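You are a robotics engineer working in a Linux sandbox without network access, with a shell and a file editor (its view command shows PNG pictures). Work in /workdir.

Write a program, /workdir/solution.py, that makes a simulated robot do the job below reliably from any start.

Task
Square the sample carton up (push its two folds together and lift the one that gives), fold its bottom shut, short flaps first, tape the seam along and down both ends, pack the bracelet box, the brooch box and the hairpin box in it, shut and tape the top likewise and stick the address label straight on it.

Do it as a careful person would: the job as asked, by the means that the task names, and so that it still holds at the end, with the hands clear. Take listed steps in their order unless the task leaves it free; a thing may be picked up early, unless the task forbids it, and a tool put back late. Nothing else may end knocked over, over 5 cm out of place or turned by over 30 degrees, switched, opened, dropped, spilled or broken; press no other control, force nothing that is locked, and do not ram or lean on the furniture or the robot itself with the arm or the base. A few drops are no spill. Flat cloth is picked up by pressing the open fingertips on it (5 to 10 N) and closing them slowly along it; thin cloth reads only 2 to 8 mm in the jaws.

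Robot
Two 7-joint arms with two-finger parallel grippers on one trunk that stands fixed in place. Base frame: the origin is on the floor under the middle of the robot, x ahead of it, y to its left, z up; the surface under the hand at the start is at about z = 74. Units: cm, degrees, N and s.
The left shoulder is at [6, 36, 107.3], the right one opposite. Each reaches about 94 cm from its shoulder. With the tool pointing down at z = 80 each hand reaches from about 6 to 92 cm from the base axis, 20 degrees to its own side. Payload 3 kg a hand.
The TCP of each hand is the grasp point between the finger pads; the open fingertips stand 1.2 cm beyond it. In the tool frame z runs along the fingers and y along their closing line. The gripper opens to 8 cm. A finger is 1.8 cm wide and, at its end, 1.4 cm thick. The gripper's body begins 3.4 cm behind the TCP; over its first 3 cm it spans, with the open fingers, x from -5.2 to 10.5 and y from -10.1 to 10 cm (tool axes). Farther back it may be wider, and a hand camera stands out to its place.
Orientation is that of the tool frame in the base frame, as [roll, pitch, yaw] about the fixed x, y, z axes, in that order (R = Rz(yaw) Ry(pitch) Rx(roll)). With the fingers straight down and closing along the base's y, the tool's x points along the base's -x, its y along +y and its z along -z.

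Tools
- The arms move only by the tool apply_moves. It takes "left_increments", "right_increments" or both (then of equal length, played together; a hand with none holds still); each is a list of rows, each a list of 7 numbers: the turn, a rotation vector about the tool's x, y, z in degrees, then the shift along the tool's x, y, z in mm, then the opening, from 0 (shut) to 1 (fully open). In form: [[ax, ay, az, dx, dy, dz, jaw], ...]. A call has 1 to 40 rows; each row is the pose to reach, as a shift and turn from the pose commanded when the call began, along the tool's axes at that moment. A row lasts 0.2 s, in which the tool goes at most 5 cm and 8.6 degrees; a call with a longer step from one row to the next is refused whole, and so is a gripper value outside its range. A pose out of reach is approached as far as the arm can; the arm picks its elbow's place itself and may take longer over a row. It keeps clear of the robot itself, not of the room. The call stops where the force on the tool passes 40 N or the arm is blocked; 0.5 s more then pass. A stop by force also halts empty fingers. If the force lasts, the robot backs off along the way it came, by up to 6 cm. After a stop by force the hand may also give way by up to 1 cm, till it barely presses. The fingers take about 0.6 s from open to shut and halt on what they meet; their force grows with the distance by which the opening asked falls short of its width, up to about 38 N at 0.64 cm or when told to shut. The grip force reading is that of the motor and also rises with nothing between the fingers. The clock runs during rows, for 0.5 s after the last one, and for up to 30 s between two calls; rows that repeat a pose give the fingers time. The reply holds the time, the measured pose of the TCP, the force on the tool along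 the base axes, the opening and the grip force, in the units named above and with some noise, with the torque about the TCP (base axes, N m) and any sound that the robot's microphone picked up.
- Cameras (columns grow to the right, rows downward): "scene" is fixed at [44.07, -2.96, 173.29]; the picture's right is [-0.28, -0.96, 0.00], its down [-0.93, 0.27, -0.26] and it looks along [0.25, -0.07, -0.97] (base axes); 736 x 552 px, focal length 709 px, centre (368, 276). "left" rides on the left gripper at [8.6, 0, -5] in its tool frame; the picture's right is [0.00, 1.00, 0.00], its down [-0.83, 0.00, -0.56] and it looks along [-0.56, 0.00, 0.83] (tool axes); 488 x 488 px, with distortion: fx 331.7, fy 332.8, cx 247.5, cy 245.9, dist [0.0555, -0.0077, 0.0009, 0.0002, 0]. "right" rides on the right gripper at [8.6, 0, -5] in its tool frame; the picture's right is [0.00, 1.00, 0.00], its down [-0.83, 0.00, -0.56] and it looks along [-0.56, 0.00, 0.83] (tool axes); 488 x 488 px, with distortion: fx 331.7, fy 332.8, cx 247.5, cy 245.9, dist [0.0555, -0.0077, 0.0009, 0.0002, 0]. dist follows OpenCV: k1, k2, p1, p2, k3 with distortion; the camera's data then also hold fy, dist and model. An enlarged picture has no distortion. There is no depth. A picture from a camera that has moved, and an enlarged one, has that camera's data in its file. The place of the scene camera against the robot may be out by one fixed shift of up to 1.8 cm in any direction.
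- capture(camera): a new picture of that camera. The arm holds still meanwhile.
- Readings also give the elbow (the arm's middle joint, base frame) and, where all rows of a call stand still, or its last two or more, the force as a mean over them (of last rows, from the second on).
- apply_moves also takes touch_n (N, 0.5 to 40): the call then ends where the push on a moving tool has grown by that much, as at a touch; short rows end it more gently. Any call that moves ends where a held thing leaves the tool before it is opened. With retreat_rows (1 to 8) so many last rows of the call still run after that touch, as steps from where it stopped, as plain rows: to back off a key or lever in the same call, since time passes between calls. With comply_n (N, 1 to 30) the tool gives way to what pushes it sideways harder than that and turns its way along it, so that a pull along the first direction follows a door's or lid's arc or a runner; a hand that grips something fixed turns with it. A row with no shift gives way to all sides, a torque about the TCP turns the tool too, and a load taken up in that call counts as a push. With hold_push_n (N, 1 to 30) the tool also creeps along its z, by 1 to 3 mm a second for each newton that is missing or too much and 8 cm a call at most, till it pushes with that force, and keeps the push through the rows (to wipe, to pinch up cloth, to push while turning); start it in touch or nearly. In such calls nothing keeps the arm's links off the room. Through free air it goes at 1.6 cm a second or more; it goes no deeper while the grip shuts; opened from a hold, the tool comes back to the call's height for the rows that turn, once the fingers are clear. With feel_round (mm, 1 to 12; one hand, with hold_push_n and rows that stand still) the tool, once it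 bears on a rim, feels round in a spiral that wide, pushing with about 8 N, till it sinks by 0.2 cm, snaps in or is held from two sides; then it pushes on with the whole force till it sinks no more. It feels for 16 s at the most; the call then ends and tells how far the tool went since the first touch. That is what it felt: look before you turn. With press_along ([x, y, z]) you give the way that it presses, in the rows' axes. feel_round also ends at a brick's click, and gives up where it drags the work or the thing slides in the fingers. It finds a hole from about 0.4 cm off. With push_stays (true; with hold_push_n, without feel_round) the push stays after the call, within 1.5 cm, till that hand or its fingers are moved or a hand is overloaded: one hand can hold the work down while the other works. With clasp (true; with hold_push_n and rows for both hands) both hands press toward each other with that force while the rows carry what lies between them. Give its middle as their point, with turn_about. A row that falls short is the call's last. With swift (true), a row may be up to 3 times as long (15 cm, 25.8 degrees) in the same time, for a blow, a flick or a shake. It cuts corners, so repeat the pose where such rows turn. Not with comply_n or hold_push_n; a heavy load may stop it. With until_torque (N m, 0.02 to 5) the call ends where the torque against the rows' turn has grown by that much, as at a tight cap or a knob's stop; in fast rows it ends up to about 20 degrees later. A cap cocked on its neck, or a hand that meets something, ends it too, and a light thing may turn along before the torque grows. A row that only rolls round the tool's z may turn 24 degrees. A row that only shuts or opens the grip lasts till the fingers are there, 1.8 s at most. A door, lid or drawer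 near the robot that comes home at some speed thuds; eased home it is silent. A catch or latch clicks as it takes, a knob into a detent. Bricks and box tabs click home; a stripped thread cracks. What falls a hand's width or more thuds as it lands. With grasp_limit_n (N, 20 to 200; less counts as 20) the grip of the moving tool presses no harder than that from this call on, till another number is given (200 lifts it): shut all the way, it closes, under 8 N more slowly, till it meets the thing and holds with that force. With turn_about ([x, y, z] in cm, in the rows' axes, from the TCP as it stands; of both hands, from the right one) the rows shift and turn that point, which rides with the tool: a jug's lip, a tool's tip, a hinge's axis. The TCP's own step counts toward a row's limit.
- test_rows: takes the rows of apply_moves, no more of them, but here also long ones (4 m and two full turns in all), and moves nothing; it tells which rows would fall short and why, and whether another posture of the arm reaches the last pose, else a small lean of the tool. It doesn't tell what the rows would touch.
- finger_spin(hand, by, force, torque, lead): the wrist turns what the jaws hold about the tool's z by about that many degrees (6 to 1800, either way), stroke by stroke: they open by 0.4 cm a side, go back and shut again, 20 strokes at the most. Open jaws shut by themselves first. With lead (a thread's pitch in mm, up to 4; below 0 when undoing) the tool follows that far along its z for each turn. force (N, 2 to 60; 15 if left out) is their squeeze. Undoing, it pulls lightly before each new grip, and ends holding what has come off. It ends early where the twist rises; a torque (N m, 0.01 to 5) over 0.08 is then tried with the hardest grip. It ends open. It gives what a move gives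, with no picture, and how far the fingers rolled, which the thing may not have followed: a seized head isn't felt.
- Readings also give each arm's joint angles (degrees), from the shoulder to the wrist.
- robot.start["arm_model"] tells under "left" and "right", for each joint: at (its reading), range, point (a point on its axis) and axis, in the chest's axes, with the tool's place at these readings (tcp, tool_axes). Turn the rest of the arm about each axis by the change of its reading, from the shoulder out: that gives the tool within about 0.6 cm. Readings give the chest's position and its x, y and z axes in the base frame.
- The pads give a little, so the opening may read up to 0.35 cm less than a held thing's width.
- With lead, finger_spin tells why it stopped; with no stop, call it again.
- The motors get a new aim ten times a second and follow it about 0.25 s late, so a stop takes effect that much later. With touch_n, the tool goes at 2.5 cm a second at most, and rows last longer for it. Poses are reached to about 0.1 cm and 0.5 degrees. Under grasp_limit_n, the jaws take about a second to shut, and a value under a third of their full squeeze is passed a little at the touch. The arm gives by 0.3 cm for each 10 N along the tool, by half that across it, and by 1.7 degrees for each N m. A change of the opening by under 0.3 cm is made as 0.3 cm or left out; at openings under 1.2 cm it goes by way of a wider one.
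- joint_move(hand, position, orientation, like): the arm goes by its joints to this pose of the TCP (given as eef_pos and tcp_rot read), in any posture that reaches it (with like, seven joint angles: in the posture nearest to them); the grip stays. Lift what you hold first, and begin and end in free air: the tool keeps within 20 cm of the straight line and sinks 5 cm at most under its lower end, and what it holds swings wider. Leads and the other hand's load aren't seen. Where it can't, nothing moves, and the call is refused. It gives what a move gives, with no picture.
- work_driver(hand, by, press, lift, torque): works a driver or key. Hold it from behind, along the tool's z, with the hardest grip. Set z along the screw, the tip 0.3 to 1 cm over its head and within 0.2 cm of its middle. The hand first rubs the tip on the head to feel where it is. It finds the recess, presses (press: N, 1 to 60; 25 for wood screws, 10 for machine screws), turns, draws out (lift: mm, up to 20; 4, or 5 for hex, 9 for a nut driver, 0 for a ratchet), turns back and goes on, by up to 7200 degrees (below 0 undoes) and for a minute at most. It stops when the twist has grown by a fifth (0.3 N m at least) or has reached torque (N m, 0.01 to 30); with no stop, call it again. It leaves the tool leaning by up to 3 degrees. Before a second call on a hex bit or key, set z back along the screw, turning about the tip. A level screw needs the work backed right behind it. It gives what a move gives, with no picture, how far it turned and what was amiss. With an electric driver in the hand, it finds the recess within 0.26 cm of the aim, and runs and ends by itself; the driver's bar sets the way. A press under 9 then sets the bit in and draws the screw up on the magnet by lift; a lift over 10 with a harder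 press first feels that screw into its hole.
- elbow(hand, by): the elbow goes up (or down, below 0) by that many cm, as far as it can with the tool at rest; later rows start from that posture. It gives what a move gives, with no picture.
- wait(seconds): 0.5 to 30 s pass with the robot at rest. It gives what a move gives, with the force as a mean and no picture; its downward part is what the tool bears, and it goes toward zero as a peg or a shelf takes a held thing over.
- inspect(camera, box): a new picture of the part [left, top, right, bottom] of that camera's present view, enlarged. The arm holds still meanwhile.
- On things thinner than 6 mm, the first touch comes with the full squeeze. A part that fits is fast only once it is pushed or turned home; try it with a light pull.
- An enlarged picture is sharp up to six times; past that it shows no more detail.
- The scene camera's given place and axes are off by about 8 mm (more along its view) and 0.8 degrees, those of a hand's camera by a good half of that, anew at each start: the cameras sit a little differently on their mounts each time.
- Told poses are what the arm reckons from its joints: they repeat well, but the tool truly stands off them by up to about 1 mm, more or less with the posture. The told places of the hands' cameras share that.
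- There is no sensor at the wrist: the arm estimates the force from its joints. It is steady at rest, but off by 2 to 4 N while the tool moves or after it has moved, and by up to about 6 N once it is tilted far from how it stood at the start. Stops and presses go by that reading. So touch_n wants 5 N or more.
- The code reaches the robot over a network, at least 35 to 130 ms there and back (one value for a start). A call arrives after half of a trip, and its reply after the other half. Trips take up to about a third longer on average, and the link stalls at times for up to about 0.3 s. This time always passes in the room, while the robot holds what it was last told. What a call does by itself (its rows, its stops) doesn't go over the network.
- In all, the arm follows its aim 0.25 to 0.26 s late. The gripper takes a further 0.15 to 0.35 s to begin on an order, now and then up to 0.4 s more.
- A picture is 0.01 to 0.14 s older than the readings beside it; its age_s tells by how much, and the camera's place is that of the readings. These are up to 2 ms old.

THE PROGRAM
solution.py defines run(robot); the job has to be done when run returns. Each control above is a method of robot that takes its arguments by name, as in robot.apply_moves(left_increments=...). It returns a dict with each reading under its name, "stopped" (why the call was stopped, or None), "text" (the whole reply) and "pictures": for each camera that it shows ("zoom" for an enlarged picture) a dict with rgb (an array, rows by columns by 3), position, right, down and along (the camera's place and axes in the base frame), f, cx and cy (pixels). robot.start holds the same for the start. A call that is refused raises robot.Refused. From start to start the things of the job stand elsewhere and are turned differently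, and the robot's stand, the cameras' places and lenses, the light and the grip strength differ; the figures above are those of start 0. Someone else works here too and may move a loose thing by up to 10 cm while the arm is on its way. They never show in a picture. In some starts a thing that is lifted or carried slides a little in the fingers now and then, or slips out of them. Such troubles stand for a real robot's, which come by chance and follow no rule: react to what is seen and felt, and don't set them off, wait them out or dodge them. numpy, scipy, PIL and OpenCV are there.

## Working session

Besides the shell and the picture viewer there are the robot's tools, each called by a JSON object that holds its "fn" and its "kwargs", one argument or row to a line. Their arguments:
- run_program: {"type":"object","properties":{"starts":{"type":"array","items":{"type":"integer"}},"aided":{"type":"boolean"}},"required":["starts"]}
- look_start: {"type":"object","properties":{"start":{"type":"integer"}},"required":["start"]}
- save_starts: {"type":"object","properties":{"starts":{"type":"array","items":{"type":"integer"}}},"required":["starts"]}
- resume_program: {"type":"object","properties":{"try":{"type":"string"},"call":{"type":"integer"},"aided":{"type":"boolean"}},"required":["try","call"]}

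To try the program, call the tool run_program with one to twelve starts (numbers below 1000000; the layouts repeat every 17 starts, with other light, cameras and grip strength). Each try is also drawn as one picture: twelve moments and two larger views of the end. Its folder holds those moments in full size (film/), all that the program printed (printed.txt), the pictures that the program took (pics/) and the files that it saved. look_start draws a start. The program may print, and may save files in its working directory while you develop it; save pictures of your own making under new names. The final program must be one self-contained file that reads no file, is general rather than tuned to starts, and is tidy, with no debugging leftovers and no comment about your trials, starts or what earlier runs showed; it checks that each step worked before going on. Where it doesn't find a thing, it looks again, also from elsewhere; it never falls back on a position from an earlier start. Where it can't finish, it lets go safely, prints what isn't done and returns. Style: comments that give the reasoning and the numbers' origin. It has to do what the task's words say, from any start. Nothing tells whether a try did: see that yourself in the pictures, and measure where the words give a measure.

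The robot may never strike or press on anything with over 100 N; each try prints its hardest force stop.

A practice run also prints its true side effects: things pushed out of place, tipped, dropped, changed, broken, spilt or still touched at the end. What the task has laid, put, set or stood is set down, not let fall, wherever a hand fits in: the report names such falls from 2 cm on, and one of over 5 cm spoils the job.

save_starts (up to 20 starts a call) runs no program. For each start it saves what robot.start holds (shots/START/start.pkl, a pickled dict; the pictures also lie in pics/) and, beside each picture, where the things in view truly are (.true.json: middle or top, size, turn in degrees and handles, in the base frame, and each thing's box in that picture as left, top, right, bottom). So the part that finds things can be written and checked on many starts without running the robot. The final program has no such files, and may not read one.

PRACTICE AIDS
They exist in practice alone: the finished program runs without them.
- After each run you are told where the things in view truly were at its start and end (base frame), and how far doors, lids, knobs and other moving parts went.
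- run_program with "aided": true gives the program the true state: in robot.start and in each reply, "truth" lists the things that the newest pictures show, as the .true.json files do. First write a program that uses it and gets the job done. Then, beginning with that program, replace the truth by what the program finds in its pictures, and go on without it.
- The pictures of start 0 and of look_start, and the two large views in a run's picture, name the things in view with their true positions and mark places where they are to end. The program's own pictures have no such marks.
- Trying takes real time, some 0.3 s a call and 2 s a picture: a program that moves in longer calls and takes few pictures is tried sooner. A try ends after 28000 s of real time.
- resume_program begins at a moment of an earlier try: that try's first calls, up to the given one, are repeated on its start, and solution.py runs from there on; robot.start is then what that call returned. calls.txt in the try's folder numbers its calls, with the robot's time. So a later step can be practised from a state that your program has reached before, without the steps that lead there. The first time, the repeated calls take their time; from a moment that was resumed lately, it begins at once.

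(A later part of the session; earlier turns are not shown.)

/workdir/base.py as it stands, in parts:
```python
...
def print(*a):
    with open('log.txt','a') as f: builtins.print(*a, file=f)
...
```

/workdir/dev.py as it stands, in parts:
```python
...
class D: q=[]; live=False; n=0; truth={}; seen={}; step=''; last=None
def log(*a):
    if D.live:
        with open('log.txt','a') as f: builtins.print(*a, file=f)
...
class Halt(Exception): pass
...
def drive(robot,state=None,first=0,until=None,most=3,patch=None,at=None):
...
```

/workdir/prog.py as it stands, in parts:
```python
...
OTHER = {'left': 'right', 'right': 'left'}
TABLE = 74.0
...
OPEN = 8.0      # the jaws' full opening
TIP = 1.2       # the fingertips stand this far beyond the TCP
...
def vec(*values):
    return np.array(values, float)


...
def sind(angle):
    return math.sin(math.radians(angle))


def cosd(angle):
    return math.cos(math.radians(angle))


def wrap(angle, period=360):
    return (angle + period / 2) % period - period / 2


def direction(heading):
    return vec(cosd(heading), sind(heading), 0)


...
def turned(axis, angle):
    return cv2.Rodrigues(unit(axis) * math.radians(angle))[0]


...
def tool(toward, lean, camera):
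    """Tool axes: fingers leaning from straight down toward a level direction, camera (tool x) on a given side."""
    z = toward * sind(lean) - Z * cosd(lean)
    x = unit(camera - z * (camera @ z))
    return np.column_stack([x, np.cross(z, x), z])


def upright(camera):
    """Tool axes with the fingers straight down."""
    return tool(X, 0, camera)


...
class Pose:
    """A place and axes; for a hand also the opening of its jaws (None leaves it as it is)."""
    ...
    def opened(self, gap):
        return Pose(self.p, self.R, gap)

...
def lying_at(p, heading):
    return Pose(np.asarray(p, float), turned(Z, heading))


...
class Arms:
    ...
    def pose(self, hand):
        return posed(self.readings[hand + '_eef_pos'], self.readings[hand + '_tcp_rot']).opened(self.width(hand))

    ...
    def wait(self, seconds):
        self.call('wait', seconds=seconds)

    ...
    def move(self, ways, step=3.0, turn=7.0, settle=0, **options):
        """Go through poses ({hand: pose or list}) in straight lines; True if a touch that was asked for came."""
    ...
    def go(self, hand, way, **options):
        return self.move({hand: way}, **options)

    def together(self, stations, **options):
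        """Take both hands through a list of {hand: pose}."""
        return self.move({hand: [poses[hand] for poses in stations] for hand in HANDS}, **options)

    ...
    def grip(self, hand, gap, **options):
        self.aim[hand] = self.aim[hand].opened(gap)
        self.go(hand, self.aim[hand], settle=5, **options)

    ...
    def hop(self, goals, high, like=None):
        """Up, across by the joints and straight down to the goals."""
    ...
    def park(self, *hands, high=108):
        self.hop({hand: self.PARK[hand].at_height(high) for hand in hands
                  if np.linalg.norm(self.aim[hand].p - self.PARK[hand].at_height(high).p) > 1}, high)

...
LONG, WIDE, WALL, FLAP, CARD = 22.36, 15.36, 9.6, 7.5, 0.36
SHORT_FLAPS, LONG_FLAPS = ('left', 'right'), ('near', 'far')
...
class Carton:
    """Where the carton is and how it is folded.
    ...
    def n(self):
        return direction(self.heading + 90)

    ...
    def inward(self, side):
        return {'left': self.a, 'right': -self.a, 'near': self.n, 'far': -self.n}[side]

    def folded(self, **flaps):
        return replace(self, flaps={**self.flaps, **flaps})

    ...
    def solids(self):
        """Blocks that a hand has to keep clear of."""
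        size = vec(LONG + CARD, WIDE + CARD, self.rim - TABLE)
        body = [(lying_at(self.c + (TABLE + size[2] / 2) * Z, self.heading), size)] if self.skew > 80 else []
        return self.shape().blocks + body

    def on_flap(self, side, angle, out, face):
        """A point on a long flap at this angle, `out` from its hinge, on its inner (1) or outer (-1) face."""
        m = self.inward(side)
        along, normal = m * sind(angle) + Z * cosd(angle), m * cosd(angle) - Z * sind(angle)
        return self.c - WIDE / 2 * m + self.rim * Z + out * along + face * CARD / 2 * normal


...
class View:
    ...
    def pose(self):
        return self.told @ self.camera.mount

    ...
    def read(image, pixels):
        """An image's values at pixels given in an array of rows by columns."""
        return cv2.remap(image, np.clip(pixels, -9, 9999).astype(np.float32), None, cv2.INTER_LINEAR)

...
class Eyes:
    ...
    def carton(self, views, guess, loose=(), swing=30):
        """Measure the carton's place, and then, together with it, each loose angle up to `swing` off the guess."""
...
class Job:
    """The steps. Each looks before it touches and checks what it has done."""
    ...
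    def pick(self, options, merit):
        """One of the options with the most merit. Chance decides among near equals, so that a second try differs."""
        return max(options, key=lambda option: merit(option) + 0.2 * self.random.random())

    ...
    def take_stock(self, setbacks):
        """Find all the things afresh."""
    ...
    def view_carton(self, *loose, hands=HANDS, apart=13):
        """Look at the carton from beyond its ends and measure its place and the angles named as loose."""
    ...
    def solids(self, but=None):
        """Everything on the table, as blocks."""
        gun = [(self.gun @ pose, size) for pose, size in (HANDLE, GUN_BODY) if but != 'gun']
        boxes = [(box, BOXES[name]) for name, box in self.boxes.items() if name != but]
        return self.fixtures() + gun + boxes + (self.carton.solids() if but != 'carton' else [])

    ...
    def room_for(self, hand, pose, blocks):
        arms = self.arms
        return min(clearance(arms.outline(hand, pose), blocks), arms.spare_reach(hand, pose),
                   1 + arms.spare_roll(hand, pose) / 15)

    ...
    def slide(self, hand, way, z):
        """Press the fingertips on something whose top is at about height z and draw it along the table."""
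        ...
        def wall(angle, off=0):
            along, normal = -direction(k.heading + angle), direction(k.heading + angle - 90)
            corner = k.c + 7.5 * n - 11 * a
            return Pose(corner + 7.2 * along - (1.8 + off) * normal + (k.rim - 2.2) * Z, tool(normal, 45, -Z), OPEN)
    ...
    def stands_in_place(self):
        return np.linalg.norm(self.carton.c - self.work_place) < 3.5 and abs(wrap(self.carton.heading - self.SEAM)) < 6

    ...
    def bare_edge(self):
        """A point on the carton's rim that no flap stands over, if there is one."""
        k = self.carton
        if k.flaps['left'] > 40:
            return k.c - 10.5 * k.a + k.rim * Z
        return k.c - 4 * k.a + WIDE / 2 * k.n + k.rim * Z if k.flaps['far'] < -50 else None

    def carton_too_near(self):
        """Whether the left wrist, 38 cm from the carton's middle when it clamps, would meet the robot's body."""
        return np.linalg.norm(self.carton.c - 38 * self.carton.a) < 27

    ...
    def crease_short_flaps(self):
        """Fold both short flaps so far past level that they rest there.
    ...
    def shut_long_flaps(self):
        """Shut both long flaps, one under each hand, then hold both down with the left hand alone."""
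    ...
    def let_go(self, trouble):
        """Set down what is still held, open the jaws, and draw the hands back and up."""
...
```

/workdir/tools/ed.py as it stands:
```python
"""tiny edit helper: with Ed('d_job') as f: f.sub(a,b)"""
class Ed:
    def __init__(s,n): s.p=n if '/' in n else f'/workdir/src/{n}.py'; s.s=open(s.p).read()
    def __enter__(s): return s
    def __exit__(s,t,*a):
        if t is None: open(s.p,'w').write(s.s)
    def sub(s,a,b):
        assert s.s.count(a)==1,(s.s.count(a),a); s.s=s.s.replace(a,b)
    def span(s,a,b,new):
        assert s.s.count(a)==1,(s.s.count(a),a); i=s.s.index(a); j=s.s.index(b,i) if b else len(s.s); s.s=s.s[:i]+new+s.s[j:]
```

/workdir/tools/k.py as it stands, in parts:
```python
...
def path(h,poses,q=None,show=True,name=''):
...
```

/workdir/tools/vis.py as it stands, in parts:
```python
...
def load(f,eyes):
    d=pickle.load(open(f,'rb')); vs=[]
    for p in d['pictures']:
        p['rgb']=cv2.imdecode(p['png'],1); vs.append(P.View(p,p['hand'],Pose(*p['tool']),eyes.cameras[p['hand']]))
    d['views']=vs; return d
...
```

```bash
cd /workdir; grep -v -E "^#[0-9]+ j [LR]\[.* 1(22|14|12|10|08)\.[0-9]\]|true gun|fallen|   gun|label|packed" runs/120_start150/log.txt | cut -c1-330 | head -90
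```

```text
#232 a L[53.8 -18.0 107.3] F[1 1 -1] w5.7 
#233 j L[48.1 -4.1 107.3] F[0 -2 -1] w5.7 q[41 6 3 111 -0 63 -16] el138 
#234 j R[61.1 -26.6 107.3] F[1 0 -1] w8.0 q[6 2 4 116 -0 62 -110] el139 
#235 a L[48.1 -4.1 107.3] F[1 -1 -1] w8.0 
   carton upr [54.5 -15.5] h-59.8 sk93 l0 r0 n-78 f-70 err[0.1 0.0] 0.2 e0.40 c0.00 
#238 j L[45.1 -0.9 106.0] F[2 -0 0] w8.0 q[38 -10 6 140 140 18 34] el140 
#239 j R[63.9 -30.0 106.0] F[1 -2 -1] w8.0 q[-12 32 3 83 44 111 46] el130 
#240 a L[45.0 -0.9 87.3] F[0 -1 -1] w8.0 q[34 14 6 142 157 41 8] el136 R[63.9 -30.0 87.3] F[2 -2 -0] w8.0 
#241 a L[46.7 -3.5 82.0] F[0 -1 -1] w8.0 q[33 29 5 138 160 63 2] el131 R[62.2 -27.4 82.1] F[2 -2 1] w8.0 
#242 a L[47.6 -4.8 82.1] F[-9 12 4] w8.0 q[34 30 6 135 160 61 3] el131 R[61.4 -26.3 82.1] F[8 -11 -2] w8.0 
#243 a L[44.6 -9.3 81.9] F[-9 7 -3] w8.0 q[-32 84 64 129 163 44 -71] el107 R[60.4 -29.5 82.2] F[9 -10 -2] w8.0  left hand out of reach, approached as far as the arm can: row 7 (row 7: joint 5 at its end (1 is at the shoulder); short by 0.4 cm and 0.0 degrees)
#  moved sample carton [60.9 -11.4 79.0] y-60 (#242) -> [58.7 -14.6 79.3] y-56 t90
#  moved brooch box [52.8 -17.2 76.8] y-134 (#242) -> [51.0 -20.9 77.2] y-129 t7
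exp the left hand fell short of its pose
!! SETBACK #243 the left hand fell short of its pose move:231
#244 a L[44.6 -9.3 82.0] F[-9 8 -3] w8.0 q[-32 84 64 129 163 44 -71] el107 
#245 a L[42.7 -6.4 83.0] F[1 -0 0] w8.0 q[-36 79 63 137 162 47 -67] el110 
#246 a L[42.8 -6.4 84.0] F[1 0 -3] w8.0 q[-36 78 65 137 164 47 -67] el111  left hand out of reach, approached as far as the arm can: row 1 (row 1: joint 5 at its end (1 is at the shoulder); short by 2.8 cm and 0.0 degrees)
#247 a L[45.7 -9.6 112.0] F[1 0 -3] w8.0 q[-42 78 92 138 164 47 -68] el114 
#248 a R[60.0 -29.0 82.1] F[2 -3 0] w8.0 
#249 a R[62.3 -32.1 83.0] F[2 -1 -0] w8.0 
#250 a R[62.3 -32.3 109.8] F[2 -2 -1] w8.0 
   carton upr [52.3 -18.7] h-55.9 sk93 l-3 r-0 n-78 f-73 err[0.1 -0.0] 0.1 e0.43 c0.00 true 93 -1 0 -78 -72
   carton upr [52.3 -18.7] h-55.9 sk93 l-3 r-0 n-78 f-73 err[0.1 -0.0] 0.1 e0.43 c0.00 true 93 -1 0 -78 -72
   carton upr [52.3 -18.7] h-56.0 sk93 l-3 r-0 n-78 f-73 err[0.1 -0.0] 0.0 e0.43 c0.00 true 93 -1 0 -78 -72
   carton upr [52.3 -18.7] h-56.0 sk93 l-3 r-0 n-78 f-73 err[0.1 -0.0] 0.0 e0.43 c0.00 true 93 -1 0 -78 -72
#275 j L[45.0 -7.9 107.3] F[1 -1 -0] w8.0 q[47 7 2 110 -1 63 -7] el138 
#276 j R[59.6 -29.4 107.3] F[1 1 0] w8.0 q[-4 -1 11 120 -0 61 -117] el139 
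   carton upr [52.3 -18.7] h-55.8 sk93 l-3 r-0 n-78 f-73 err[0.1 -0.0] 0.2 e0.39 c0.00 
   bracelet [52.6 11.0] 49 err[0.0 0.0] -0.2 e0.58 c0.68 
   hairpin [59.0 26.7] 88 err[-0.0 0.0] -0.3 e0.57 c0.67 
STEP 11 slide_carton call 278
#279 j L[45.0 -8.0 107.2] F[2 0 -1] w8.0 q[47 7 2 110 -1 64 -7] el138 
#280 j R[59.6 -29.4 107.3] F[2 0 0] w8.0 q[-4 -1 11 120 0 62 -117] el139 
   carton upr [52.3 -18.7] h-55.8 sk93 l-3 r-0 n-78 f-73 err[0.1 -0.0] 0.2 e0.40 c0.00 
#283 j R[62.7 -32.5 106.0] F[1 -1 -0] w8.0 q[-14 33 4 81 40 115 43] el129 
#284 j L[41.8 -4.8 106.0] F[0 1 0] w8.0 q[-2 -13 53 137 153 16 34] el139 
#285 a L[41.9 -4.8 90.3] F[-1 1 -1] w8.0 q[-48 -50 105 144 164 46 59] el126 R[62.7 -32.5 87.3] F[1 -1 1] w8.0  left hand out of reach, approached as far as the arm can: row 6 (row 6: joint 5 at its end (1 is at the shoulder); short by 3.0 cm and 0.0 degrees)
!! SETBACK #285 the left hand fell short of its pose slide_carton:1603 take_carton:1586
#286 a L[41.9 -4.8 90.3] F[-1 1 -1] w8.0 q[-48 -50 105 144 164 46 59] el126 
#287 a L[39.7 -2.0 92.0] F[0 -0 0] w8.0 q[-39 -48 98 151 162 46 59] el128 
#288 a L[39.8 -2.0 110.0] F[2 0 -1] w8.0 
#289 a R[62.7 -32.5 87.3] F[2 -1 0] w8.0 
#290 a R[64.9 -35.4 89.1] F[2 -2 -1] w8.0 
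#291 a R[64.9 -35.5 110.0] F[3 -2 -1] w8.0 
#301 j L[72.0 19.0 111.9] F[-2 0 -0] w8.0 q[21 17 -7 92 -1 62 60] el135 
   carton upr [52.3 -18.7] h-56.0 sk93 l-3 r-0 n-78 f-73 err[0.1 -0.0] 0.0 e0.43 c0.00 true 93 -1 0 -78 -72
   carton upr [52.3 -18.7] h-56.0 sk93 l-3 r-0 n-78 f-73 err[0.1 -0.0] 0.0 e0.43 c0.00 true 93 -1 0 -78 -72
#316 j L[45.0 -7.9 107.3] F[1 0 -0] w8.0 q[49 7 -1 110 0 63 -8] el138 
#317 j R[59.5 -29.4 107.3] F[1 -0 1] w8.0 q[-0 -2 7 120 0 61 -117] el139 
   carton upr [52.3 -18.7] h-55.9 sk93 l-3 r-0 n-78 f-73 err[0.1 -0.0] 0.1 e0.39 c0.00 
   bracelet [52.6 11.0] 49 err[0.1 0.0] -0.2 e0.58 c0.67 
   hairpin [59.0 26.7] 88 err[-0.0 0.0] -0.1 e0.58 c0.66 
STEP 12 slide_carton call 319
#320 j R[59.6 -29.4 107.3] F[1 -1 0] w8.0 q[-0 -1 7 120 0 61 -117] el139 
#321 j L[45.0 -7.9 107.3] F[1 -1 -0] w8.0 q[49 7 -1 110 0 63 -8] el138 
   carton upr [52.3 -18.7] h-55.9 sk93 l-3 r-0 n-78 f-73 err[0.1 0.0] 0.1 e0.39 c0.00 
#324 j L[41.9 -4.8 106.0] F[1 -1 -2] w8.0 q[-1 -13 52 137 153 16 34] el139 
#325 j R[62.7 -32.5 106.0] F[1 -1 -0] w8.0 q[-14 33 3 81 40 115 43] el129 
#326 a L[41.9 -4.8 90.2] F[0 0 -2] w8.0 q[-47 -51 105 144 164 46 61] el126 R[62.7 -32.5 87.3] F[0 -2 0] w8.0  left hand out of reach, approached as far as the arm can: row 6 (row 6: joint 5 at its end (1 is at the shoulder); short by 3.0 cm and 0.0 degrees)
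!! SETBACK #326 the left hand fell short of its pose slide_carton:1603 take_carton:1586
#327 a L[41.9 -4.8 90.3] F[-0 0 -1] w8.0 q[-47 -51 105 144 164 46 60] el126 
#328 a L[39.7 -2.0 92.0] F[0 -0 -2] w8.0 q[-39 -48 98 151 162 46 59] el128 
#329 a L[39.7 -2.0 110.0] F[0 2 -2] w8.0 
#330 a R[62.7 -32.5 87.3] F[2 -2 -2] w8.0 
#331 a R[64.9 -35.4 89.1] F[1 -1 -0] w8.0 
#332 a R[64.9 -35.3 110.0] F[2 -3 -2] w8.0 
#345 j R[46.0 -55.0 113.9] F[2 -2 -0] w8.0 q[-28 -29 0 141 9 54 -12] el139 
   carton upr [52.3 -18.7] h-55.9 sk93 l-3 r-0 n-78 f-73 err[0.1 -0.0] 0.1 e0.43 c0.00 true 93 -1 0 -78 -72
   carton upr [52.3 -18.7] h-55.9 sk93 l-3 r-0 n-78 f-73 err[0.1 -0.0] 0.1 e0.43 c0.00 true 93 -1 0 -78 -72
#357 j L[45.0 -8.0 107.2] F[2 -1 0] w8.0 q[44 7 5 110 -1 63 -7] el138 
#358 j R[59.5 -29.4 107.3] F[-0 -1 -0] w8.0 q[-10 -2 17 120 0 61 -118] el139 
   carton upr [52.3 -18.7] h-55.8 sk93 l-3 r-0 n-78 f-73 err[0.1 -0.0] 0.2 e0.40 c0.00 
   bracelet [52.6 10.9] 49 err[0.0 0.0] -0.1 e0.60 c0.67 
   hairpin [59.0 26.8] 88 err[-0.1 -0.0] -0.2 e0.58 c0.69 
STEP 13 slide_carton call 360
#361 j R[59.6 -29.5 107.3] F[-0 -1 -0] w8.0 q[-10 -2 17 120 1 61 -118] el139 
#362 j L[45.0 -7.9 107.2] F[-0 -0 -1] w8.0 q[44 7 5 110 -1 63 -7] el138 
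   carton upr [52.3 -18.7] h-55.8 sk93 l-3 r-0 n-78 f-73 err[0.1 -0.0] 0.2 e0.40 c0.00 
#365 j R[62.6 -32.6 106.0] F[1 -2 -0] w8.0 q[-14 33 2 81 41 115 43] el129 
#366 j L[41.9 -4.8 106.0] F[0 -1 -0] w8.0 q[-2 -13 54 137 153 16 35] el139 
#367 a L[41.9 -4.8 90.2] F[-0 1 -2] w8.0 q[-47 -52 105 144 164 47 61] el125 R[62.7 -32.5 87.4] F[2 -3 -1] w8.0  left hand out of reach, approached as far as the arm can: row 6 (row 6: joint 5 at its end (1 is at the shoulder); short by 2.8 cm and 0.0 degrees)
!! SETBACK #367 the left hand fell short of its pose slide_carton:1603 take_carton:1586
HALT 367
```

```bash
cd /workdir && cat > tools/devs.py <<'E'
import sys,glob,pickle,re; sys.path.insert(0,'/workdir'); import dev
from prog import *
import collections
res=collections.defaultdict(list)
for r in sorted(sum([glob.glob(f'runs/{p}_start*') for p in sys.argv[1:]],[])):
    for m in re.finditer(r'^STEP (\d+) (\w+)',open(r+'/log.txt').read(),re.M):
        j=pickle.load(open(f'{r}/state{m[1]}.pk','rb'))['job']; k=j['carton']
        if k.stage!='lying' and k.skew>80: res[k.stage,m[2]].append((*(k.c-j['work_place'])[:2],k.heading+60))
for key,v in res.items():
    v=np.array(v); d=np.hypot(v[:,0],v[:,1]); print(key,len(v),'mean',v.mean(0),'dist',np.sort(d)[-4:],'ang',np.sort(np.abs(v[:,2]))[-4:])
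E
python3 tools/devs.py 113 118
```

```text
('bottom up', 'crease_short_flaps') 24 mean [-0.22 -0.02  2.16] dist [0.5  0.52 0.6  0.65] ang [2.46 2.49 2.55 2.6 ]
('bottom up', 'tape_seam') 25 mean [-0.19 -0.01  1.04] dist [0.53 0.53 0.55 1.13] ang [1.49 1.63 1.75 1.76]
('bottom up', 'check_tape') 23 mean [0.21 0.07 1.95] dist [0.78 0.78 0.81 0.92] ang [2.54 2.61 2.7  2.77]
('bottom up', 'turn_over') 23 mean [0.42 0.07 2.58] dist [0.88 0.92 0.98 1.01] ang [3.18 3.27 3.75 3.99]
('upright', 'spread_long_flaps') 23 mean [-0.   -0.04 -0.04] dist [0.18 0.21 0.22 0.25] ang [0.33 0.35 0.36 0.47]
('upright', 'pack') 75 mean [-0.57 -0.73  0.53] dist [ 0.8   0.94 14.97 15.04] ang [ 0.84  0.86 18.53 18.88]
('upright', 'crease_short_flaps') 22 mean [-0.41 -0.39  0.1 ] dist [0.73 0.8  0.81 0.9 ] ang [0.44 0.55 0.63 0.69]
('upright', 'tape_seam') 26 mean [-0.32 -0.11  0.74] dist [0.64 0.65 0.68 0.86] ang [1.39 1.43 1.53 2.07]
('upright', 'check_tape') 24 mean [-0.47 -0.19  1.2 ] dist [0.99 1.07 1.12 1.2 ] ang [1.92 1.97 2.1  2.52]
('upright', 'stick_label') 21 mean [-2.51 -2.02  1.23] dist [8.72 9.27 9.3  9.62] ang [1.87 2.09 2.24 2.28]
('upright', 'make_room_at_label') 10 mean [-0.41 -0.36  1.27] dist [0.68 0.81 0.89 1.14] ang [1.69 1.91 1.93 1.97]
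('upright', 'slide_carton') 5 mean [ -7.13 -13.17  18.8 ] dist [14.97 14.97 14.98 14.99] ang [18.76 18.77 18.83 18.91]
('upright', 'free_gun') 2 mean [-0.61 -0.35  0.66] dist [0.7 0.7] ang [0.64 0.68]
('upright', 'right_gun') 1 mean [-0.64 -0.34  0.66] dist [0.73] ang [0.66]
('upright', 'put_gun_back') 1 mean [-0.6  -0.38  0.53] dist [0.71] ang [0.53]
('bottom up', 'free_gun') 5 mean [-0.97  0.58 -0.56] dist [1.13 1.13 1.13 1.13] ang [0.53 0.54 0.61 0.62]
('bottom up', 'right_gun') 1 mean [-0.96  0.6  -0.61] dist [1.13] ang [0.61]
```

```bash
cd /workdir && PYTHONPATH=tools python3 - <<'E'
from ed import Ed
with Ed('b_things') as f:
    f.sub('''"""A point on a long flap at this angle,''','''"""A point on a flap at this angle,''')
    f.sub('''        return self.c - WIDE / 2 * m + self.rim * Z + out * along + face * CARD / 2 * normal''',
'''        hinge = self.c - (WIDE if side in LONG_FLAPS else LONG) / 2 * m + self.rim * Z
        return hinge + out * along + face * CARD / 2 * normal''')
with Ed('d_job') as f:
    f.sub('''        if self.carton_too_near():
            if self.bare_edge() is not None:
                return self.draw_carton_out
        elif not self.stands_in_place() and self.tries[self.slide_carton] < 5:
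''','''        if not self.stands_in_place() and self.tries[self.slide_carton] < 6:
''')
    f.span('''    def stands_in_place(self):''','''    # ------------------------------------------------------------ flaps''','''    def stands_in_place(self):
        return np.linalg.norm(self.carton.c - self.work_place) < 2.5 and abs(wrap(self.carton.heading - self.SEAM)) < 6

    def carton_holds(self):
        """Poses in the carton's axes that pinch an upright flap or, where there is none, press on a long wall."""
        k = replace(self.carton, c=0 * X, heading=0)
        pinches = [Pose(k.on_flap(side, angle, 5.7, 0), upright(np.cross(up, k.inward(side))), 3)
                   for side, angle in k.flaps.items() if abs(angle) < 20 for up in (Z, -Z)]
        return pinches or [Pose(k.on_flap(side, 0, TIP, 0), upright(-k.inward(side)), OPEN) for side in LONG_FLAPS]

    def slide_carton(self):
        """Slide the standing carton back to the workplace, turning it by no more than the wrist takes in one go."""
        self.view_carton()
        arms, k, others = self.arms, self.carton, self.solids(but='carton')
        turn = np.clip(wrap(self.SEAM - k.heading), -70, 70)
        places = [lying_at(k.c + t * (self.work_place - k.c), k.heading + t * turn) for t in np.linspace(0, 1, 9)]
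        hand, way = self.pick([(hand, [place @ hold for place in places])
                               for hand in HANDS for hold in self.carton_holds()],
                              lambda option: min(3, *(self.room_for(option[0], pose, others) for pose in option[1])))
        arms.park(OTHER[hand])
        arms.hop({hand: way[0] + 5 * Z}, k.rim + 18)
        self.next_carton = replace(k, c=self.work_place, heading=k.heading + turn)
        if way[0].gap == OPEN:
            self.slide(hand, way, k.rim)
        else:
            arms.go(hand, way[0], step=1)
            arms.grip(hand, 0)
            arms.go(hand, [pose.opened(0) for pose in way], step=1, turn=3, settle=2)
            arms.grip(hand, way[0].gap)
        self.carton = self.next_carton
        self.view_carton()

''')
    f.span('''    def turn_over(self):''','''    # ------------------------------------------------------------ label''','''    @staticmethod
    def clamp(k, z, roll=0, pitch=14, off=0):
        """Both hands' open fingertips on the end walls. Only the pads grip, and past 14 degrees they lose touch."""
        poses, axis = {}, direction(k.heading + k.skew - 90)
        pitch *= cosd(roll)     # so the wrists are raised, whichever way up the hands are
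        for hand, m in (('right', -axis), ('left', axis)):
            # 0.5 cm inside the wall's face gives a clamping force of about 12 N.
            R = tool(m, 90 - pitch, Z)
            p = (0.5 - 11.36 - off - 0.9 * sind(abs(pitch))) * m - TIP * R[:, 2]
            poses[hand] = Pose(k.c + z * Z, turned(axis, roll)) @ Pose(p, R, OPEN)
        return poses

    def turn_over(self):
        """Clamp the end walls between the open hands and roll the carton over about its seam."""
        arms, k = self.arms, self.carton
        held = 84.8         # the cameras, which hang below the hands at first, just clear the table
        stood = TABLE + k.rim + CARD - held
        turned_over = Carton(self.work_place, self.SEAM, 'upright', 180 - k.skew)
        # From these postures the last joints have room for the half turn.
        arms.hop(self.clamp(k, held + 5, 180, 26, 5), 106,
                 {'right': [9, 46, -8, 94, 56, 88, -148], 'left': [16, 24, 16, 136, 144, 41, -172]})
        arms.move(self.clamp(k, held, 180, off=2), step=1.5)
        arms.move(self.clamp(k, held, 180), step=0.5, settle=2)
        self.next_carton, self.put_down = turned_over, functools.partial(self.lower, *HANDS)
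        # Its open flaps swing 13.4 cm from the line between the hands. With that line turned by 10 degrees,
        # the left wrist stays clear of its limit.
        aloft = replace(turned_over, heading=self.SEAM - 10)
        arms.together([self.clamp(k, held + 4, 180), *(self.clamp(aloft, 91, roll) for roll in range(180, -1, -30)),
                       self.clamp(turned_over, stood + 1.5)], step=2, turn=6)
        arms.move(self.clamp(turned_over, stood - 0.4), step=0.15, touch_n=6)
        z = arms.aim['right'].p[2] - 0.3
        self.put_down, self.carton = None, turned_over
        arms.together([self.clamp(turned_over, z, off=2.5), self.clamp(turned_over, z + 4, 0, 26, 4)], step=1)
        self.view_carton()

''')
E
python3 -c "import dev"; cat > solution.py <<'E'
import sys; sys.path.insert(0,'/workdir')
import dev
from prog import *
def away(job,c,h):
    wp=job.work_place; job.work_place=c; job.SEAM=h
    try: job.slide_carton()
    finally: job.work_place=wp; del job.SEAM
def patch(job):
    try:
        for c,h in ((vec(48,-28,0),-35),(vec(64,-24,0),-100)):
            dev.log('== away',c,h); away(job,c,h)
            for i in range(3):
                if job.stands_in_place(): break
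                dev.log('== back'); job.slide_carton()
    except Snag as e:
        dev.log('exp',e); job.let_go(e); dev.D.resumed=False
    old=job.tape_seam
    def tape_seam():
        job.tape_seam=old
        for c,h in ((vec(48,-28,0),-35),):
            dev.log('== away',c,h); away(job,c,h)
    job.tape_seam=tape_seam
    old2=job.stick_label
    def stick_label():
        dev.log('== away'); away(job,vec(48,-28,0),-35); dev.log('== back'); job.slide_carton(); raise dev.Halt()
    job.stick_label=job.make_room_at_label=stick_label
def run(robot): dev.drive(robot,state='118_start150',first=11,most=2,patch=patch)
E
```

```text
(no output)
```

{"fn": "resume_program", "kwargs": {
  "try": "118_start150",
  "call": 231,
  "aided": true
}}

```text
start 150: the program ran to its end; ended at 1040 s after 251 calls; force stops 0; side effects: none; picture: runs/121_start150/film.png
truly, at the start (base frame, cm): bracelet box middle [52.6, 10.9, 75.6], turned -41.0 degrees; sample carton inside top [56.1, -17.9, 81.8], turned -101.0 degrees; brooch box middle [64.7, -0.6, 75.8], turned 37.0 degrees; hairpin box middle [59.0, 26.7, 75.5], turned 178.0 degrees; address label middle [80.5, 9.7, 81.5], turned -108.0 degrees; sample carton back wall middle [57.5, -33.4, 75.1], turned to 178.0 degrees (shut 90.0, open 0.0); sample carton back top flap middle [65.9, -35.0, 75.1], turned to 0.0 degrees (shut 90.0, open 0.0); sample carton back bottom flap middle [49.0, -31.8, 75.1], turned to 0.0 degrees (shut 90.0, open 0.0); sample carton front top flap middle [68.7, -20.2, 74.2], turned to 0.0 degrees (shut 90.0, open 0.0); sample carton front bottom flap middle [51.8, -17.0, 74.2], turned to 0.0 degrees (shut 90.0, open 0.0); sample carton left wall middle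 [60.9, -15.2, 74.8], turned to 2.0 degrees (shut 90.0, open 0.0); sample carton left top flap middle [69.0, -16.7, 74.8], turned to 0.0 degrees (shut 90.0, open 0.0); label feeder middle [82.9, 8.9, 77.7], turned -108.0 degrees; blue tape gun middle [63.1, -55.5, 76.9], turned 7.0 degrees; sample carton left bottom flap middle [52.8, -13.7, 74.8], turned to 0.0 degrees (shut 90.0, open 0.0); leaflet middle [91.2, -31.1, 87.3], turned -92.0 degrees
truly, at the end (base frame, cm): sample carton middle [61.4, -11.0, 79.0], turned -60.0 degrees; address label middle [80.5, 9.7, 81.5], turned -108.0 degrees; sample carton right top flap middle [58.5, -21.6, 83.2], turned to 93.7 degrees (shut 90.0, open 0.0); sample carton left top flap middle [51.4, -8.7, 83.2], turned to 93.8 degrees (shut 90.0, open 0.0); sample carton back top flap middle [51.8, -17.4, 83.8], turned to 90.4 degrees (shut 90.0, open 0.0); sample carton front top flap middle [58.1, -12.9, 83.8], turned to 90.4 degrees (shut 90.0, open 0.0); sample carton right wall middle [60.6, -24.8, 79.0], turned to 87.4 degrees (shut 90.0, open 0.0); sample carton left wall middle [49.3, -5.5, 79.0], turned to 87.4 degrees (shut 90.0, open 0.0); sample carton back wall middle [48.5, -19.3, 79.0], turned to 92.6 degrees (shut 90.0, open 0.0); leaflet middle [91.2, -31.1, 87.3], turned -92.0 degrees; blue tape gun middle [63.2, -55.5, 76.9], turned 8.0 degrees
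truly, parts that move: sample carton back wall turns from 90 (shut) to 0 (open) degrees: 178 at the start, 92.6 to 178 on the way, 92.6 at the end; sample carton back top flap turns from 90 (shut) to 0 (open) degrees: 0 at the start, -78.5 to 90.4 on the way, 90.4 at the end; sample carton back bottom flap turns from 90 (shut) to 0 (open) degrees: 0 at the start, 0 to 90.4 on the way, 90 at the end; sample carton front top flap turns from 90 (shut) to 0 (open) degrees: 0 at the start, -84.4 to 90.4 on the way, 90.4 at the end; sample carton front bottom flap turns from 90 (shut) to 0 (open) degrees: 0 at the start, 0 to 90.3 on the way, 90 at the end; sample carton left wall turns from 90 (shut) to 0 (open) degrees: 2 at the start, 2 to 87.4 on the way, 87.4 at the end; sample carton left top flap turns from 90 (shut) to 0 (open) degrees: 0 at the start, -0.9 to 155.1 on the way, 93.8 at the end; sample carton left bottom flap turns from 90 (shut) to 0 (open) degrees: 0 at the start, 0 to 91.1 on the way, 89.7 at the end
```

```bash
cd /workdir; grep -E "^==|^STEP|carton|!!|exp|moved|w0\.[0-9]/" runs/121_start150/log.txt | cut -c1-170 | head -100
```

```text
== away [ 48. -28.   0.] -35
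   carton upr [54.5 -15.5] h-59.7 sk93 l0 r0 n-78 f-70 err[0.1 0.0] 0.3 e0.40 c0.00 
#242 a R[48.8 -5.8 89.5] F[1 1 0] w0.3/27 
#243 a R[38.8 -21.6 89.5] F[1 1 -0] w0.3/27 
#  moved sample carton [60.7 -11.7 79.0] y-62 (#242) -> [52.1 -22.0 79.0] y-38 t90
#  moved brooch box [51.9 -17.3 76.8] y-142 (#242) -> [46.4 -30.7 76.8] y-117 t8
   carton upr [47.7 -28.3] h-37.4 sk93 l0 r0 n-78 f-70 err[0.1 0.0] 0.6 e0.43 c0.00 
== back
   carton upr [47.7 -28.3] h-37.5 sk93 l0 r0 n-78 f-70 err[0.1 0.0] 0.5 e0.42 c0.00 
#259 a R[56.6 -35.0 89.5] F[2 -0 -1] w0.3/27 
#260 a R[60.6 -24.7 89.5] F[-0 -0 -0] w0.3/27 
#  moved sample carton [52.6 -21.8 79.0] y-40 (#259) -> [61.9 -10.9 79.0] y-62 t90
#  moved brooch box [46.5 -30.1 76.7] y-120 (#259) -> [53.1 -16.3 76.7] y-142 t8
   carton upr [55.3 -14.8] h-62.3 sk93 l0 r0 n-78 f-70 err[0.0 0.0] -0.3 e0.41 c0.00 
== away [ 64. -24.   0.] -100
   carton upr [55.3 -14.8] h-62.2 sk93 l0 r0 n-78 f-70 err[-0.0 0.0] -0.2 e0.41 c0.00 
#276 a R[60.5 -24.6 89.5] F[1 0 1] w0.3/26 
#277 a R[62.1 -35.1 89.5] F[-0 1 1] w0.3/27 
#  moved sample carton [62.5 -10.9 79.0] y-65 (#276) -> [72.0 -25.3 79.0] y-103 t90
#  moved brooch box [53.4 -15.9 76.7] y-145 (#276) -> [61.8 -23.8 76.7] y177 t8
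   carton upr [64.4 -24.1] h-102.6 sk93 l0 r0 n-78 f-70 err[0.2 -0.0] 0.4 e0.40 c0.00 
== back
   carton upr [64.4 -24.1] h-102.5 sk93 l0 r0 n-78 f-70 err[0.2 -0.0] 0.5 e0.39 c0.00 
#293 a R[61.9 -35.0 89.4] F[1 -0 0] w0.3/27 
#294 a R[60.6 -24.6 89.5] F[1 -1 -1] w0.3/27 
#  moved sample carton [72.4 -25.8 79.0] y-105 (#293) -> [62.0 -10.8 79.0] y-63 t90
#  moved brooch box [62.2 -23.8 76.7] y173 (#293) -> [53.2 -16.2 76.7] y-144 t8
   carton upr [55.4 -14.7] h-62.4 sk93 l0 r0 n-78 f-70 err[0.2 0.0] 0.6 e0.42 c0.00 
STEP 11 pack call 301
   carton upr [55.4 -14.8] h-62.4 sk93 l0 r0 n-78 f-70 err[0.2 0.0] 0.6 e0.46 c0.00 
#  moved hairpin box [59.0 26.7 75.5] y177 (#311) -> [57.9 -13.3 99.2] y37 t20
   carton upr [55.5 -14.7] h-62.5 sk93 l0 r0 n-78 f-70 err[0.2 0.1] 0.5 e0.28 c0.00 
#  moved hairpin box [57.9 -13.3 99.2] y37 (#314) -> [57.9 -13.2 82.2] y37 t20
#  moved hairpin box [57.9 -13.2 82.2] y37 (#315) -> [58.0 -13.2 78.3] y37 t20
#  moved hairpin box [58.0 -13.2 78.3] y37 (#316) -> [57.8 -12.9 76.4] y37 t1
STEP 12 pack call 319
   carton upr [55.5 -14.7] h-62.7 sk93 l0 r0 n-78 f-70 err[0.1 0.0] 0.3 e0.45 c0.00 
#  moved bracelet box [52.6 10.9 75.6] y-41 (#330) -> [55.5 -14.7 99.1] y-63 t0
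   carton upr [55.5 -14.6] h-62.4 sk93 l0 r0 n-78 f-70 err[0.0 0.1] 0.6 e0.33 c0.00 
#  moved bracelet box [55.5 -14.7 99.1] y-63 (#333) -> [55.5 -14.6 84.1] y-63 t0
#  moved bracelet box [55.5 -14.6 84.1] y-63 (#334) -> [55.5 -14.6 80.1] y-63 t0
STEP 13 crease_short_flaps call 338
   carton upr [55.7 -14.5] h-61.6 sk93 l95 r94 n-78 f-70 err[0.1 0.1] 0.4 e0.48 c0.00 true 94 94
STEP 14 tape_seam call 354
== away [ 48. -28.   0.] -35
   carton upr [55.6 -14.5] h-61.6 sk93 l95 r94 n-78 f-70 err[0.0 0.0] 0.4 e0.49 c0.00 
   carton upr [54.5 -15.3] h-59.7 sk93 l95 r94 n-78 f-70 err[0.0 -0.1] 0.3 e0.50 c0.00 
STEP 15 tape_seam call 373
   carton upr [54.1 -15.4] h-59.6 sk93 l95 r94 n90 f40 err[-0.0 0.1] -0.6 e0.37 c0.00 
   carton upr [54.1 -15.5] h-59.2 sk93 l95 r94 n90 f90 err[0.1 -0.1] -0.2 e0.55 c0.00 
#  moved blue tape gun [63.2 -55.5 77.0] y8 (#400) -> [63.2 -55.5 81.3] y8 t1
#  moved blue tape gun [63.2 -55.6 81.4] y8 (#402) -> [60.4 -55.7 88.0] y8 t27
#  moved blue tape gun [60.4 -55.7 88.0] y8 (#404) -> [58.9 -55.7 89.6] y-104 t35
#  moved blue tape gun [58.9 -55.7 89.6] y-104 (#406) -> [67.8 -38.4 93.6] y31 t90
#  moved blue tape gun [67.8 -38.4 93.6] y31 (#407) -> [64.8 -33.5 98.7] y30 t90
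#  moved blue tape gun [64.8 -33.5 98.7] y30 (#410) -> [65.4 -34.7 92.5] y121 t90
#  moved blue tape gun [65.4 -34.7 92.5] y121 (#411) -> [63.7 -31.8 92.6] y122 t90
#  moved blue tape gun [63.7 -31.8 92.6] y122 (#412) -> [63.4 -31.4 96.2] y128 t90
#  moved blue tape gun [63.4 -31.4 96.2] y128 (#413) -> [61.8 -28.9 99.5] y166 t90
#  moved blue tape gun [61.8 -28.9 99.2] y123 (#415) -> [57.4 -21.6 99.2] y130 t90
#  moved blue tape gun [57.4 -21.5 99.2] y133 (#421) -> [45.5 -1.5 97.9] y-60 t90
#  moved blue tape gun [45.5 -1.5 97.9] y-60 (#422) -> [42.4 3.2 90.7] y-62 t91
#  moved blue tape gun [42.4 3.2 90.7] y-62 (#424) -> [46.1 -2.9 95.2] y-63 t89
#  moved blue tape gun [46.1 -2.9 95.2] y-63 (#425) -> [44.8 -0.5 95.3] y-62 t89
#  moved blue tape gun [44.8 -0.5 95.4] y-62 (#428) -> [66.1 -36.1 101.3] y-155 t89
#  moved blue tape gun [66.1 -36.1 101.3] y-155 (#429) -> [58.8 -55.8 89.6] y-104 t34
#  moved blue tape gun [58.9 -55.8 89.6] y-104 (#431) -> [60.7 -55.6 88.1] y7 t26
#  moved blue tape gun [60.7 -55.6 88.1] y7 (#432) -> [63.1 -55.5 81.6] y8 t0
#  moved blue tape gun [63.1 -55.5 81.6] y8 (#433) -> [63.1 -55.5 78.7] y8 t1
#  moved blue tape gun [63.1 -55.5 78.7] y8 (#434) -> [63.1 -55.5 76.9] y7 t1
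STEP 16 check_tape call 438
   carton upr [54.2 -15.4] h-59.1 sk93 l95 r94 n90 f90 err[-0.0 0.0] -0.1 e0.34 c0.00 
STEP 17 stick_label call 444
== away
   carton upr [54.2 -15.4] h-59.1 sk93 l95 r94 n90 f90 err[-0.0 0.0] -0.1 e0.32 c0.00 
#  moved sample carton [60.6 -11.2 79.0] y-59 (#456) -> [55.1 -20.6 79.0] y-43 t90
#  moved bracelet box [54.3 -15.3 79.7] y-60 (#456) -> [49.9 -26.2 79.7] y-44 t5
#  moved hairpin box [56.5 -13.6 76.2] y41 (#456) -> [51.9 -24.1 76.2] y58 t0
   carton upr [50.1 -26.5] h-43.0 sk93 l95 r94 n90 f90 err[0.0 -0.0] 0.0 e0.32 c0.00 
== back
   carton upr [50.1 -26.4] h-43.0 sk93 l95 r94 n90 f90 err[-0.0 0.0] 0.0 e0.31 c0.00 
#  moved sample carton [55.1 -20.6 79.0] y-43 (#475) -> [61.4 -11.0 79.0] y-60 t90
#  moved bracelet box [49.9 -26.2 79.7] y-44 (#475) -> [54.8 -14.9 79.7] y-61 t5
#  moved hairpin box [51.9 -24.1 76.2] y58 (#475) -> [57.3 -13.4 76.2] y41 t0
   carton upr [55.0 -15.2] h-60.0 sk93 l95 r94 n90 f90 err[0.1 0.0] 0.0 e0.32 c0.00 
```

```bash
cd /workdir && awk '/^STEP 14/,/^STEP 15/' runs/121_start150/log.txt | cut -c1-170; awk '/^STEP 17/,0' runs/121_start150/log.txt | grep " a [LR]" | cut -c1-120
```

```text
STEP 14 tape_seam call 354
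== away [ 48. -28.   0.] -35
#355 j R[61.8 -26.0 104.0] F[2 -0 -0] w8.0 q[-5 5 16 117 -2 58 -107] el138 
#356 j L[49.5 -3.1 104.0] F[1 -2 -0] w8.0 q[37 8 6 113 -1 59 -19] el138 
   carton upr [55.6 -14.5] h-61.6 sk93 l95 r94 n-78 f-70 err[0.0 0.0] 0.4 e0.49 c0.00 
#359 a R[61.9 -26.0 108.0] F[1 -0 1] w8.0 
#360 j R[45.0 -45.1 108.1] F[2 0 0] w8.0 q[-14 -26 0 144 0 62 -13] el139 
#361 j L[62.4 -10.9 101.8] F[-1 1 -0] w8.0 q[37 37 4 73 -3 70 -110] el128 
#362 a L[62.4 -10.9 90.1] F[1 -1 0] w8.0 
#363 a L[62.4 -10.9 89.0] F[1 -0 -0] w8.0 
#364 a L[62.4 -10.9 85.8] F[1 -1 -1] w8.0 
#365 a L[62.4 -10.9 85.5] F[1 0 1] w8.0 in row 6 (left hand): the force on the tool changed by as much as was asked; the commanded pose now li
#366 a L[62.4 -10.9 85.5] F[1 1 4] w8.0 
#367 a L[52.3 -21.7 85.3] F[1 0 1] w8.0 
#368 a L[52.4 -21.7 90.3] F[1 -2 0] w8.0 
#369 a L[52.4 -21.6 104.0] F[0 -1 -0] w8.0 
#370 j L[37.4 -20.5 104.0] F[1 -0 -0] w8.0 q[69 19 -9 98 3 63 24] el135 
#371 j R[58.7 -35.4 103.9] F[1 1 -0] w8.0 q[3 -2 -2 126 -0 56 -144] el139 
   carton upr [54.5 -15.3] h-59.7 sk93 l95 r94 n-78 f-70 err[0.0 -0.1] 0.3 e0.50 c0.00 
STEP 15 tape_seam call 373
#449 a L[47.5 -4.3 108.0] F[-0 0 -2] w8.0 
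#452 a R[47.6 -19.3 90.0] F[1 -0 0] w8.0 
#453 a R[47.6 -19.3 89.0] F[0 -0 0] w8.0 
#454 a R[47.6 -19.3 85.8] F[1 0 -0] w8.0 
#455 a R[47.6 -19.3 85.2] F[1 -0 2] w8.0 in row 9 (right hand): the force on the tool changed by as much as was asked; t
#456 a R[47.6 -19.3 85.2] F[-0 -1 6] w8.0 
#457 a R[43.5 -34.3 85.0] F[1 1 0] w8.0 
#458 a R[43.6 -34.3 89.9] F[1 0 0] w8.0 
#459 a R[43.6 -34.3 104.0] F[0 0 -2] w8.0 
#468 a L[40.6 -17.6 108.0] F[2 -1 -1] w8.0 
#471 a R[44.9 -32.0 90.0] F[1 -1 1] w8.0 
#472 a R[44.9 -32.0 89.0] F[1 -0 1] w8.0 
#473 a R[44.9 -32.0 85.8] F[1 -0 2] w8.0 
#474 a R[44.9 -32.0 85.2] F[1 -1 1] w8.0 in row 9 (right hand): the force on the tool changed by as much as was asked; t
#475 a R[44.9 -32.0 85.2] F[-0 -2 6] w8.0 
#476 a R[48.4 -18.9 85.2] F[1 -4 4] w8.0 
#477 a R[48.4 -18.9 90.0] F[-0 0 -1] w8.0 
#478 a R[48.3 -18.9 104.0] F[1 0 -1] w8.0 
```

```bash
cd /workdir && PYTHONPATH=tools python3 - <<'E'
from ed import Ed
with Ed('d_job') as f:
    f.span('''    def carton_holds(self):''','''    # ------------------------------------------------------------ flaps''','''    def way_to_workplace(self):
        """The standing carton at stations on its way there. It turns by no more than a wrist takes in one go."""
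        k = self.carton
        shift, turn = self.work_place - k.c, np.clip(wrap(self.SEAM - k.heading), -70, 70)
        return [replace(k, c=k.c + t * shift, heading=k.heading + t * turn) for t in np.linspace(0, 1, 9)]

    def carton_holds(self, k):
        """The hand's poses for pressing on the taped top, or else for pinching a flap that stands upright."""
        if k.stage in self.taped:
            return [Pose(k.c + (k.rim + TIP) * Z, upright(k.inward(side)), OPEN) for side in k.flaps]
        return [Pose(k.on_flap(side, angle, 5.7, 0), upright(np.cross(up, k.inward(side))), 3)
                for side, angle in k.flaps.items() if abs(angle) < 20 for up in (Z, -Z)]

    def slide_carton(self):
        """Slide the standing carton back to the workplace. Creasing does that too, where one hand finds no hold."""
        self.view_carton()
        arms, k, stations, others = self.arms, self.carton, self.way_to_workplace(), self.solids(but='carton')
        options = list(itertools.product(HANDS, zip(*map(self.carton_holds, stations))))
        if not options:
            self.crease_short_flaps()
            return
        hand, way = self.pick(options, lambda option: min(
            3, *(self.room_for(option[0], pose, others) for pose in option[1])))
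        arms.park(OTHER[hand])
        arms.hop({hand: way[0] + 5 * Z}, k.rim + 18)
        self.next_carton = stations[-1]
        if k.stage in self.taped:
            self.slide(hand, way, k.rim + CARD / 2)
        else:
            arms.go(hand, way[0], step=1)
            arms.grip(hand, 0)
            arms.go(hand, [pose.opened(0) for pose in way], step=1, turn=3, settle=2)
            arms.grip(hand, way[0].gap)
        self.carton = stations[-1]
        self.view_carton()

''')
    f.span('''        arms, k = self.arms, self.carton
        closest = 1.3''','''        self.view_carton(*SHORT_FLAPS)
        if min(self''','''        arms, stations = self.arms, self.way_to_workplace()
        k = self.carton
        closest = 1.3 if k.stage == 'bottom up' else 1.0

        def both(k, inner, up, gap=OPEN):
            poses = {}
            for hand in ('right', 'left'):
                m = k.inward(hand)
                # The cameras are on the near side, turned outward a little to clear each other.
                camera = -k.n * cosd(12) - m * sind(12)
                poses[hand] = Pose(k.c + (inner - gap / 2 - 11) * m + (k.rim + up) * Z, tool(m, 8, camera), gap)
            return poses

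        def follow(*points, **options):
            arms.together([both(k, *point) for point in points], **options)
        if min(k.flaps[side] for side in SHORT_FLAPS) < 40:
            arms.hop(both(k, -2.8, 4.2), k.rim + 20)
            follow((-0.5, 4.0), (1.4, 3.4), (2.4, 2.0), step=0.8)
        else:
            arms.hop(both(k, 2.4, 6), k.rim + 20)
        follow((2.4, -2.2), step=0.8, settle=2)
        pinch = closest, -2.2, 2 * closest + 0.6
        with contextlib.suppress(Slip):     # the robot takes a flap that slides along a finger for a thing lost
            follow((1.3, -2.2, 3.2), pinch, step=0.8, settle=3)
        follow(pinch, step=0.8, settle=3)
        if not self.stands_in_place():
            k = self.next_carton = stations[-1]
            arms.together([both(station, *pinch) for station in stations], step=1, turn=3)
        arms.wait(8)
        follow((2.3, -2.2), step=1, settle=5)
        follow((2.3, 6), step=1, settle=3)
        self.carton = k.folded(left=100, right=100)
''')
E
python3 -c "import dev"; cat > solution.py <<'E'
import sys; sys.path.insert(0,'/workdir')
import dev
from prog import *
def away(job,c,h):
    wp=job.work_place; job.work_place=c; job.SEAM=h
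    try: job.slide_carton()
    finally: job.work_place=wp; del job.SEAM
def patch(job):
    old=job.tape_seam; n=[0]
    def tape_seam():
        n[0]+=1
        if n[0]==1:
            dev.log('== away'); away(job,vec(48,-28,0),-35)
        elif n[0]==2:
            job.shut_long_flaps(); job.let_go(None) if 0 else P_letgo(job); job.take_stock(1)
            dev.log('== away'); away(job,vec(63,-24,0),-90)
        else: job.tape_seam=old
    job.tape_seam=tape_seam
    def stick_label():
        dev.log('== away'); away(job,vec(48,-28,0),-35); dev.log('== back'); job.slide_carton(); raise dev.Halt()
    job.stick_label=job.make_room_at_label=stick_label
def P_letgo(job): Job.let_go(job,None)
def run(robot): dev.drive(robot,state='118_start150',first=11,most=2,patch=patch)
E
```

```text
(no output)
```

{"fn": "resume_program", "kwargs": {
  "try": "118_start150",
  "call": 231,
  "aided": true
}}

```text
start 150: the program ran to its end; ended at 1172 s after 287 calls; force stops 0; side effects: none; picture: runs/122_start150/film.png
truly, at the start (base frame, cm): bracelet box middle [52.6, 10.9, 75.6], turned -41.0 degrees; sample carton inside top [56.1, -17.9, 81.8], turned -101.0 degrees; brooch box middle [64.7, -0.6, 75.8], turned 37.0 degrees; hairpin box middle [59.0, 26.7, 75.5], turned 178.0 degrees; address label middle [80.5, 9.7, 81.5], turned -108.0 degrees; sample carton back wall middle [57.5, -33.4, 75.1], turned to 178.0 degrees (shut 90.0, open 0.0); sample carton back top flap middle [65.9, -35.0, 75.1], turned to 0.0 degrees (shut 90.0, open 0.0); sample carton back bottom flap middle [49.0, -31.8, 75.1], turned to 0.0 degrees (shut 90.0, open 0.0); sample carton front top flap middle [68.7, -20.2, 74.2], turned to 0.0 degrees (shut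 90.0, open 0.0); sample carton front bottom flap middle [51.8, -17.0, 74.2], turned to 0.0 degrees (shut 90.0, open 0.0); sample carton left wall middle [60.9, -15.2, 74.8], turned to 2.0 degrees (shut 90.0, open 0.0); sample carton left top flap middle [69.0, -16.7, 74.8], turned to 0.0 degrees (shut 90.0, open 0.0); label feeder middle [82.9, 8.9, 77.7], turned -108.0 degrees; blue tape gun middle [63.1, -55.5, 76.9], turned 7.0 degrees; sample carton left bottom flap middle [52.8, -13.7, 74.8], turned to 0.0 degrees (shut 90.0, open 0.0); leaflet middle [91.2, -31.1, 87.3], turned -92.0 degrees
truly, at the end (base frame, cm): sample carton middle [61.2, -10.8, 79.0], turned -60.0 degrees; address label middle [80.5, 9.7, 81.5], turned -108.0 degrees; sample carton left top flap middle [51.2, -8.5, 83.0], turned to 96.6 degrees (shut 90.0, open 0.0); sample carton right top flap middle [58.4, -21.4, 83.1], turned to 95.2 degrees (shut 90.0, open 0.0); sample carton front top flap middle [57.9, -12.7, 83.8], turned to 90.4 degrees (shut 90.0, open 0.0); sample carton back top flap middle [51.6, -17.2, 83.8], turned to 90.4 degrees (shut 90.0, open 0.0); sample carton left wall middle [49.1, -5.3, 79.0], turned to 87.4 degrees (shut 90.0, open 0.0); sample carton right wall middle [60.4, -24.6, 79.0], turned to 87.4 degrees (shut 90.0, open 0.0); sample carton back wall middle [48.3, -19.2, 79.0], turned to 92.6 degrees (shut 90.0, open 0.0); leaflet middle [91.2, -31.1, 87.3], turned -92.0 degrees; blue tape gun middle [63.2, -55.5, 76.9], turned 7.0 degrees
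truly, parts that move: sample carton back wall turns from 90 (shut) to 0 (open) degrees: 178 at the start, 92.6 to 178 on the way, 92.6 at the end; sample carton back top flap turns from 90 (shut) to 0 (open) degrees: 0 at the start, -78.5 to 90.5 on the way, 90.4 at the end; sample carton back bottom flap turns from 90 (shut) to 0 (open) degrees: 0 at the start, 0 to 90.4 on the way, 90 at the end; sample carton front top flap turns from 90 (shut) to 0 (open) degrees: 0 at the start, -85 to 90.5 on the way, 90.4 at the end; sample carton front bottom flap turns from 90 (shut) to 0 (open) degrees: 0 at the start, 0 to 90.3 on the way, 90 at the end; sample carton left wall turns from 90 (shut) to 0 (open) degrees: 2 at the start, 2 to 87.4 on the way, 87.4 at the end; sample carton left top flap turns from 90 (shut) to 0 (open) degrees: 0 at the start, -0.9 to 161.3 on the way, 96.6 at the end; sample carton left bottom flap turns from 90 (shut) to 0 (open) degrees: 0 at the start, 0 to 91.1 on the way, 89.7 at the end
```

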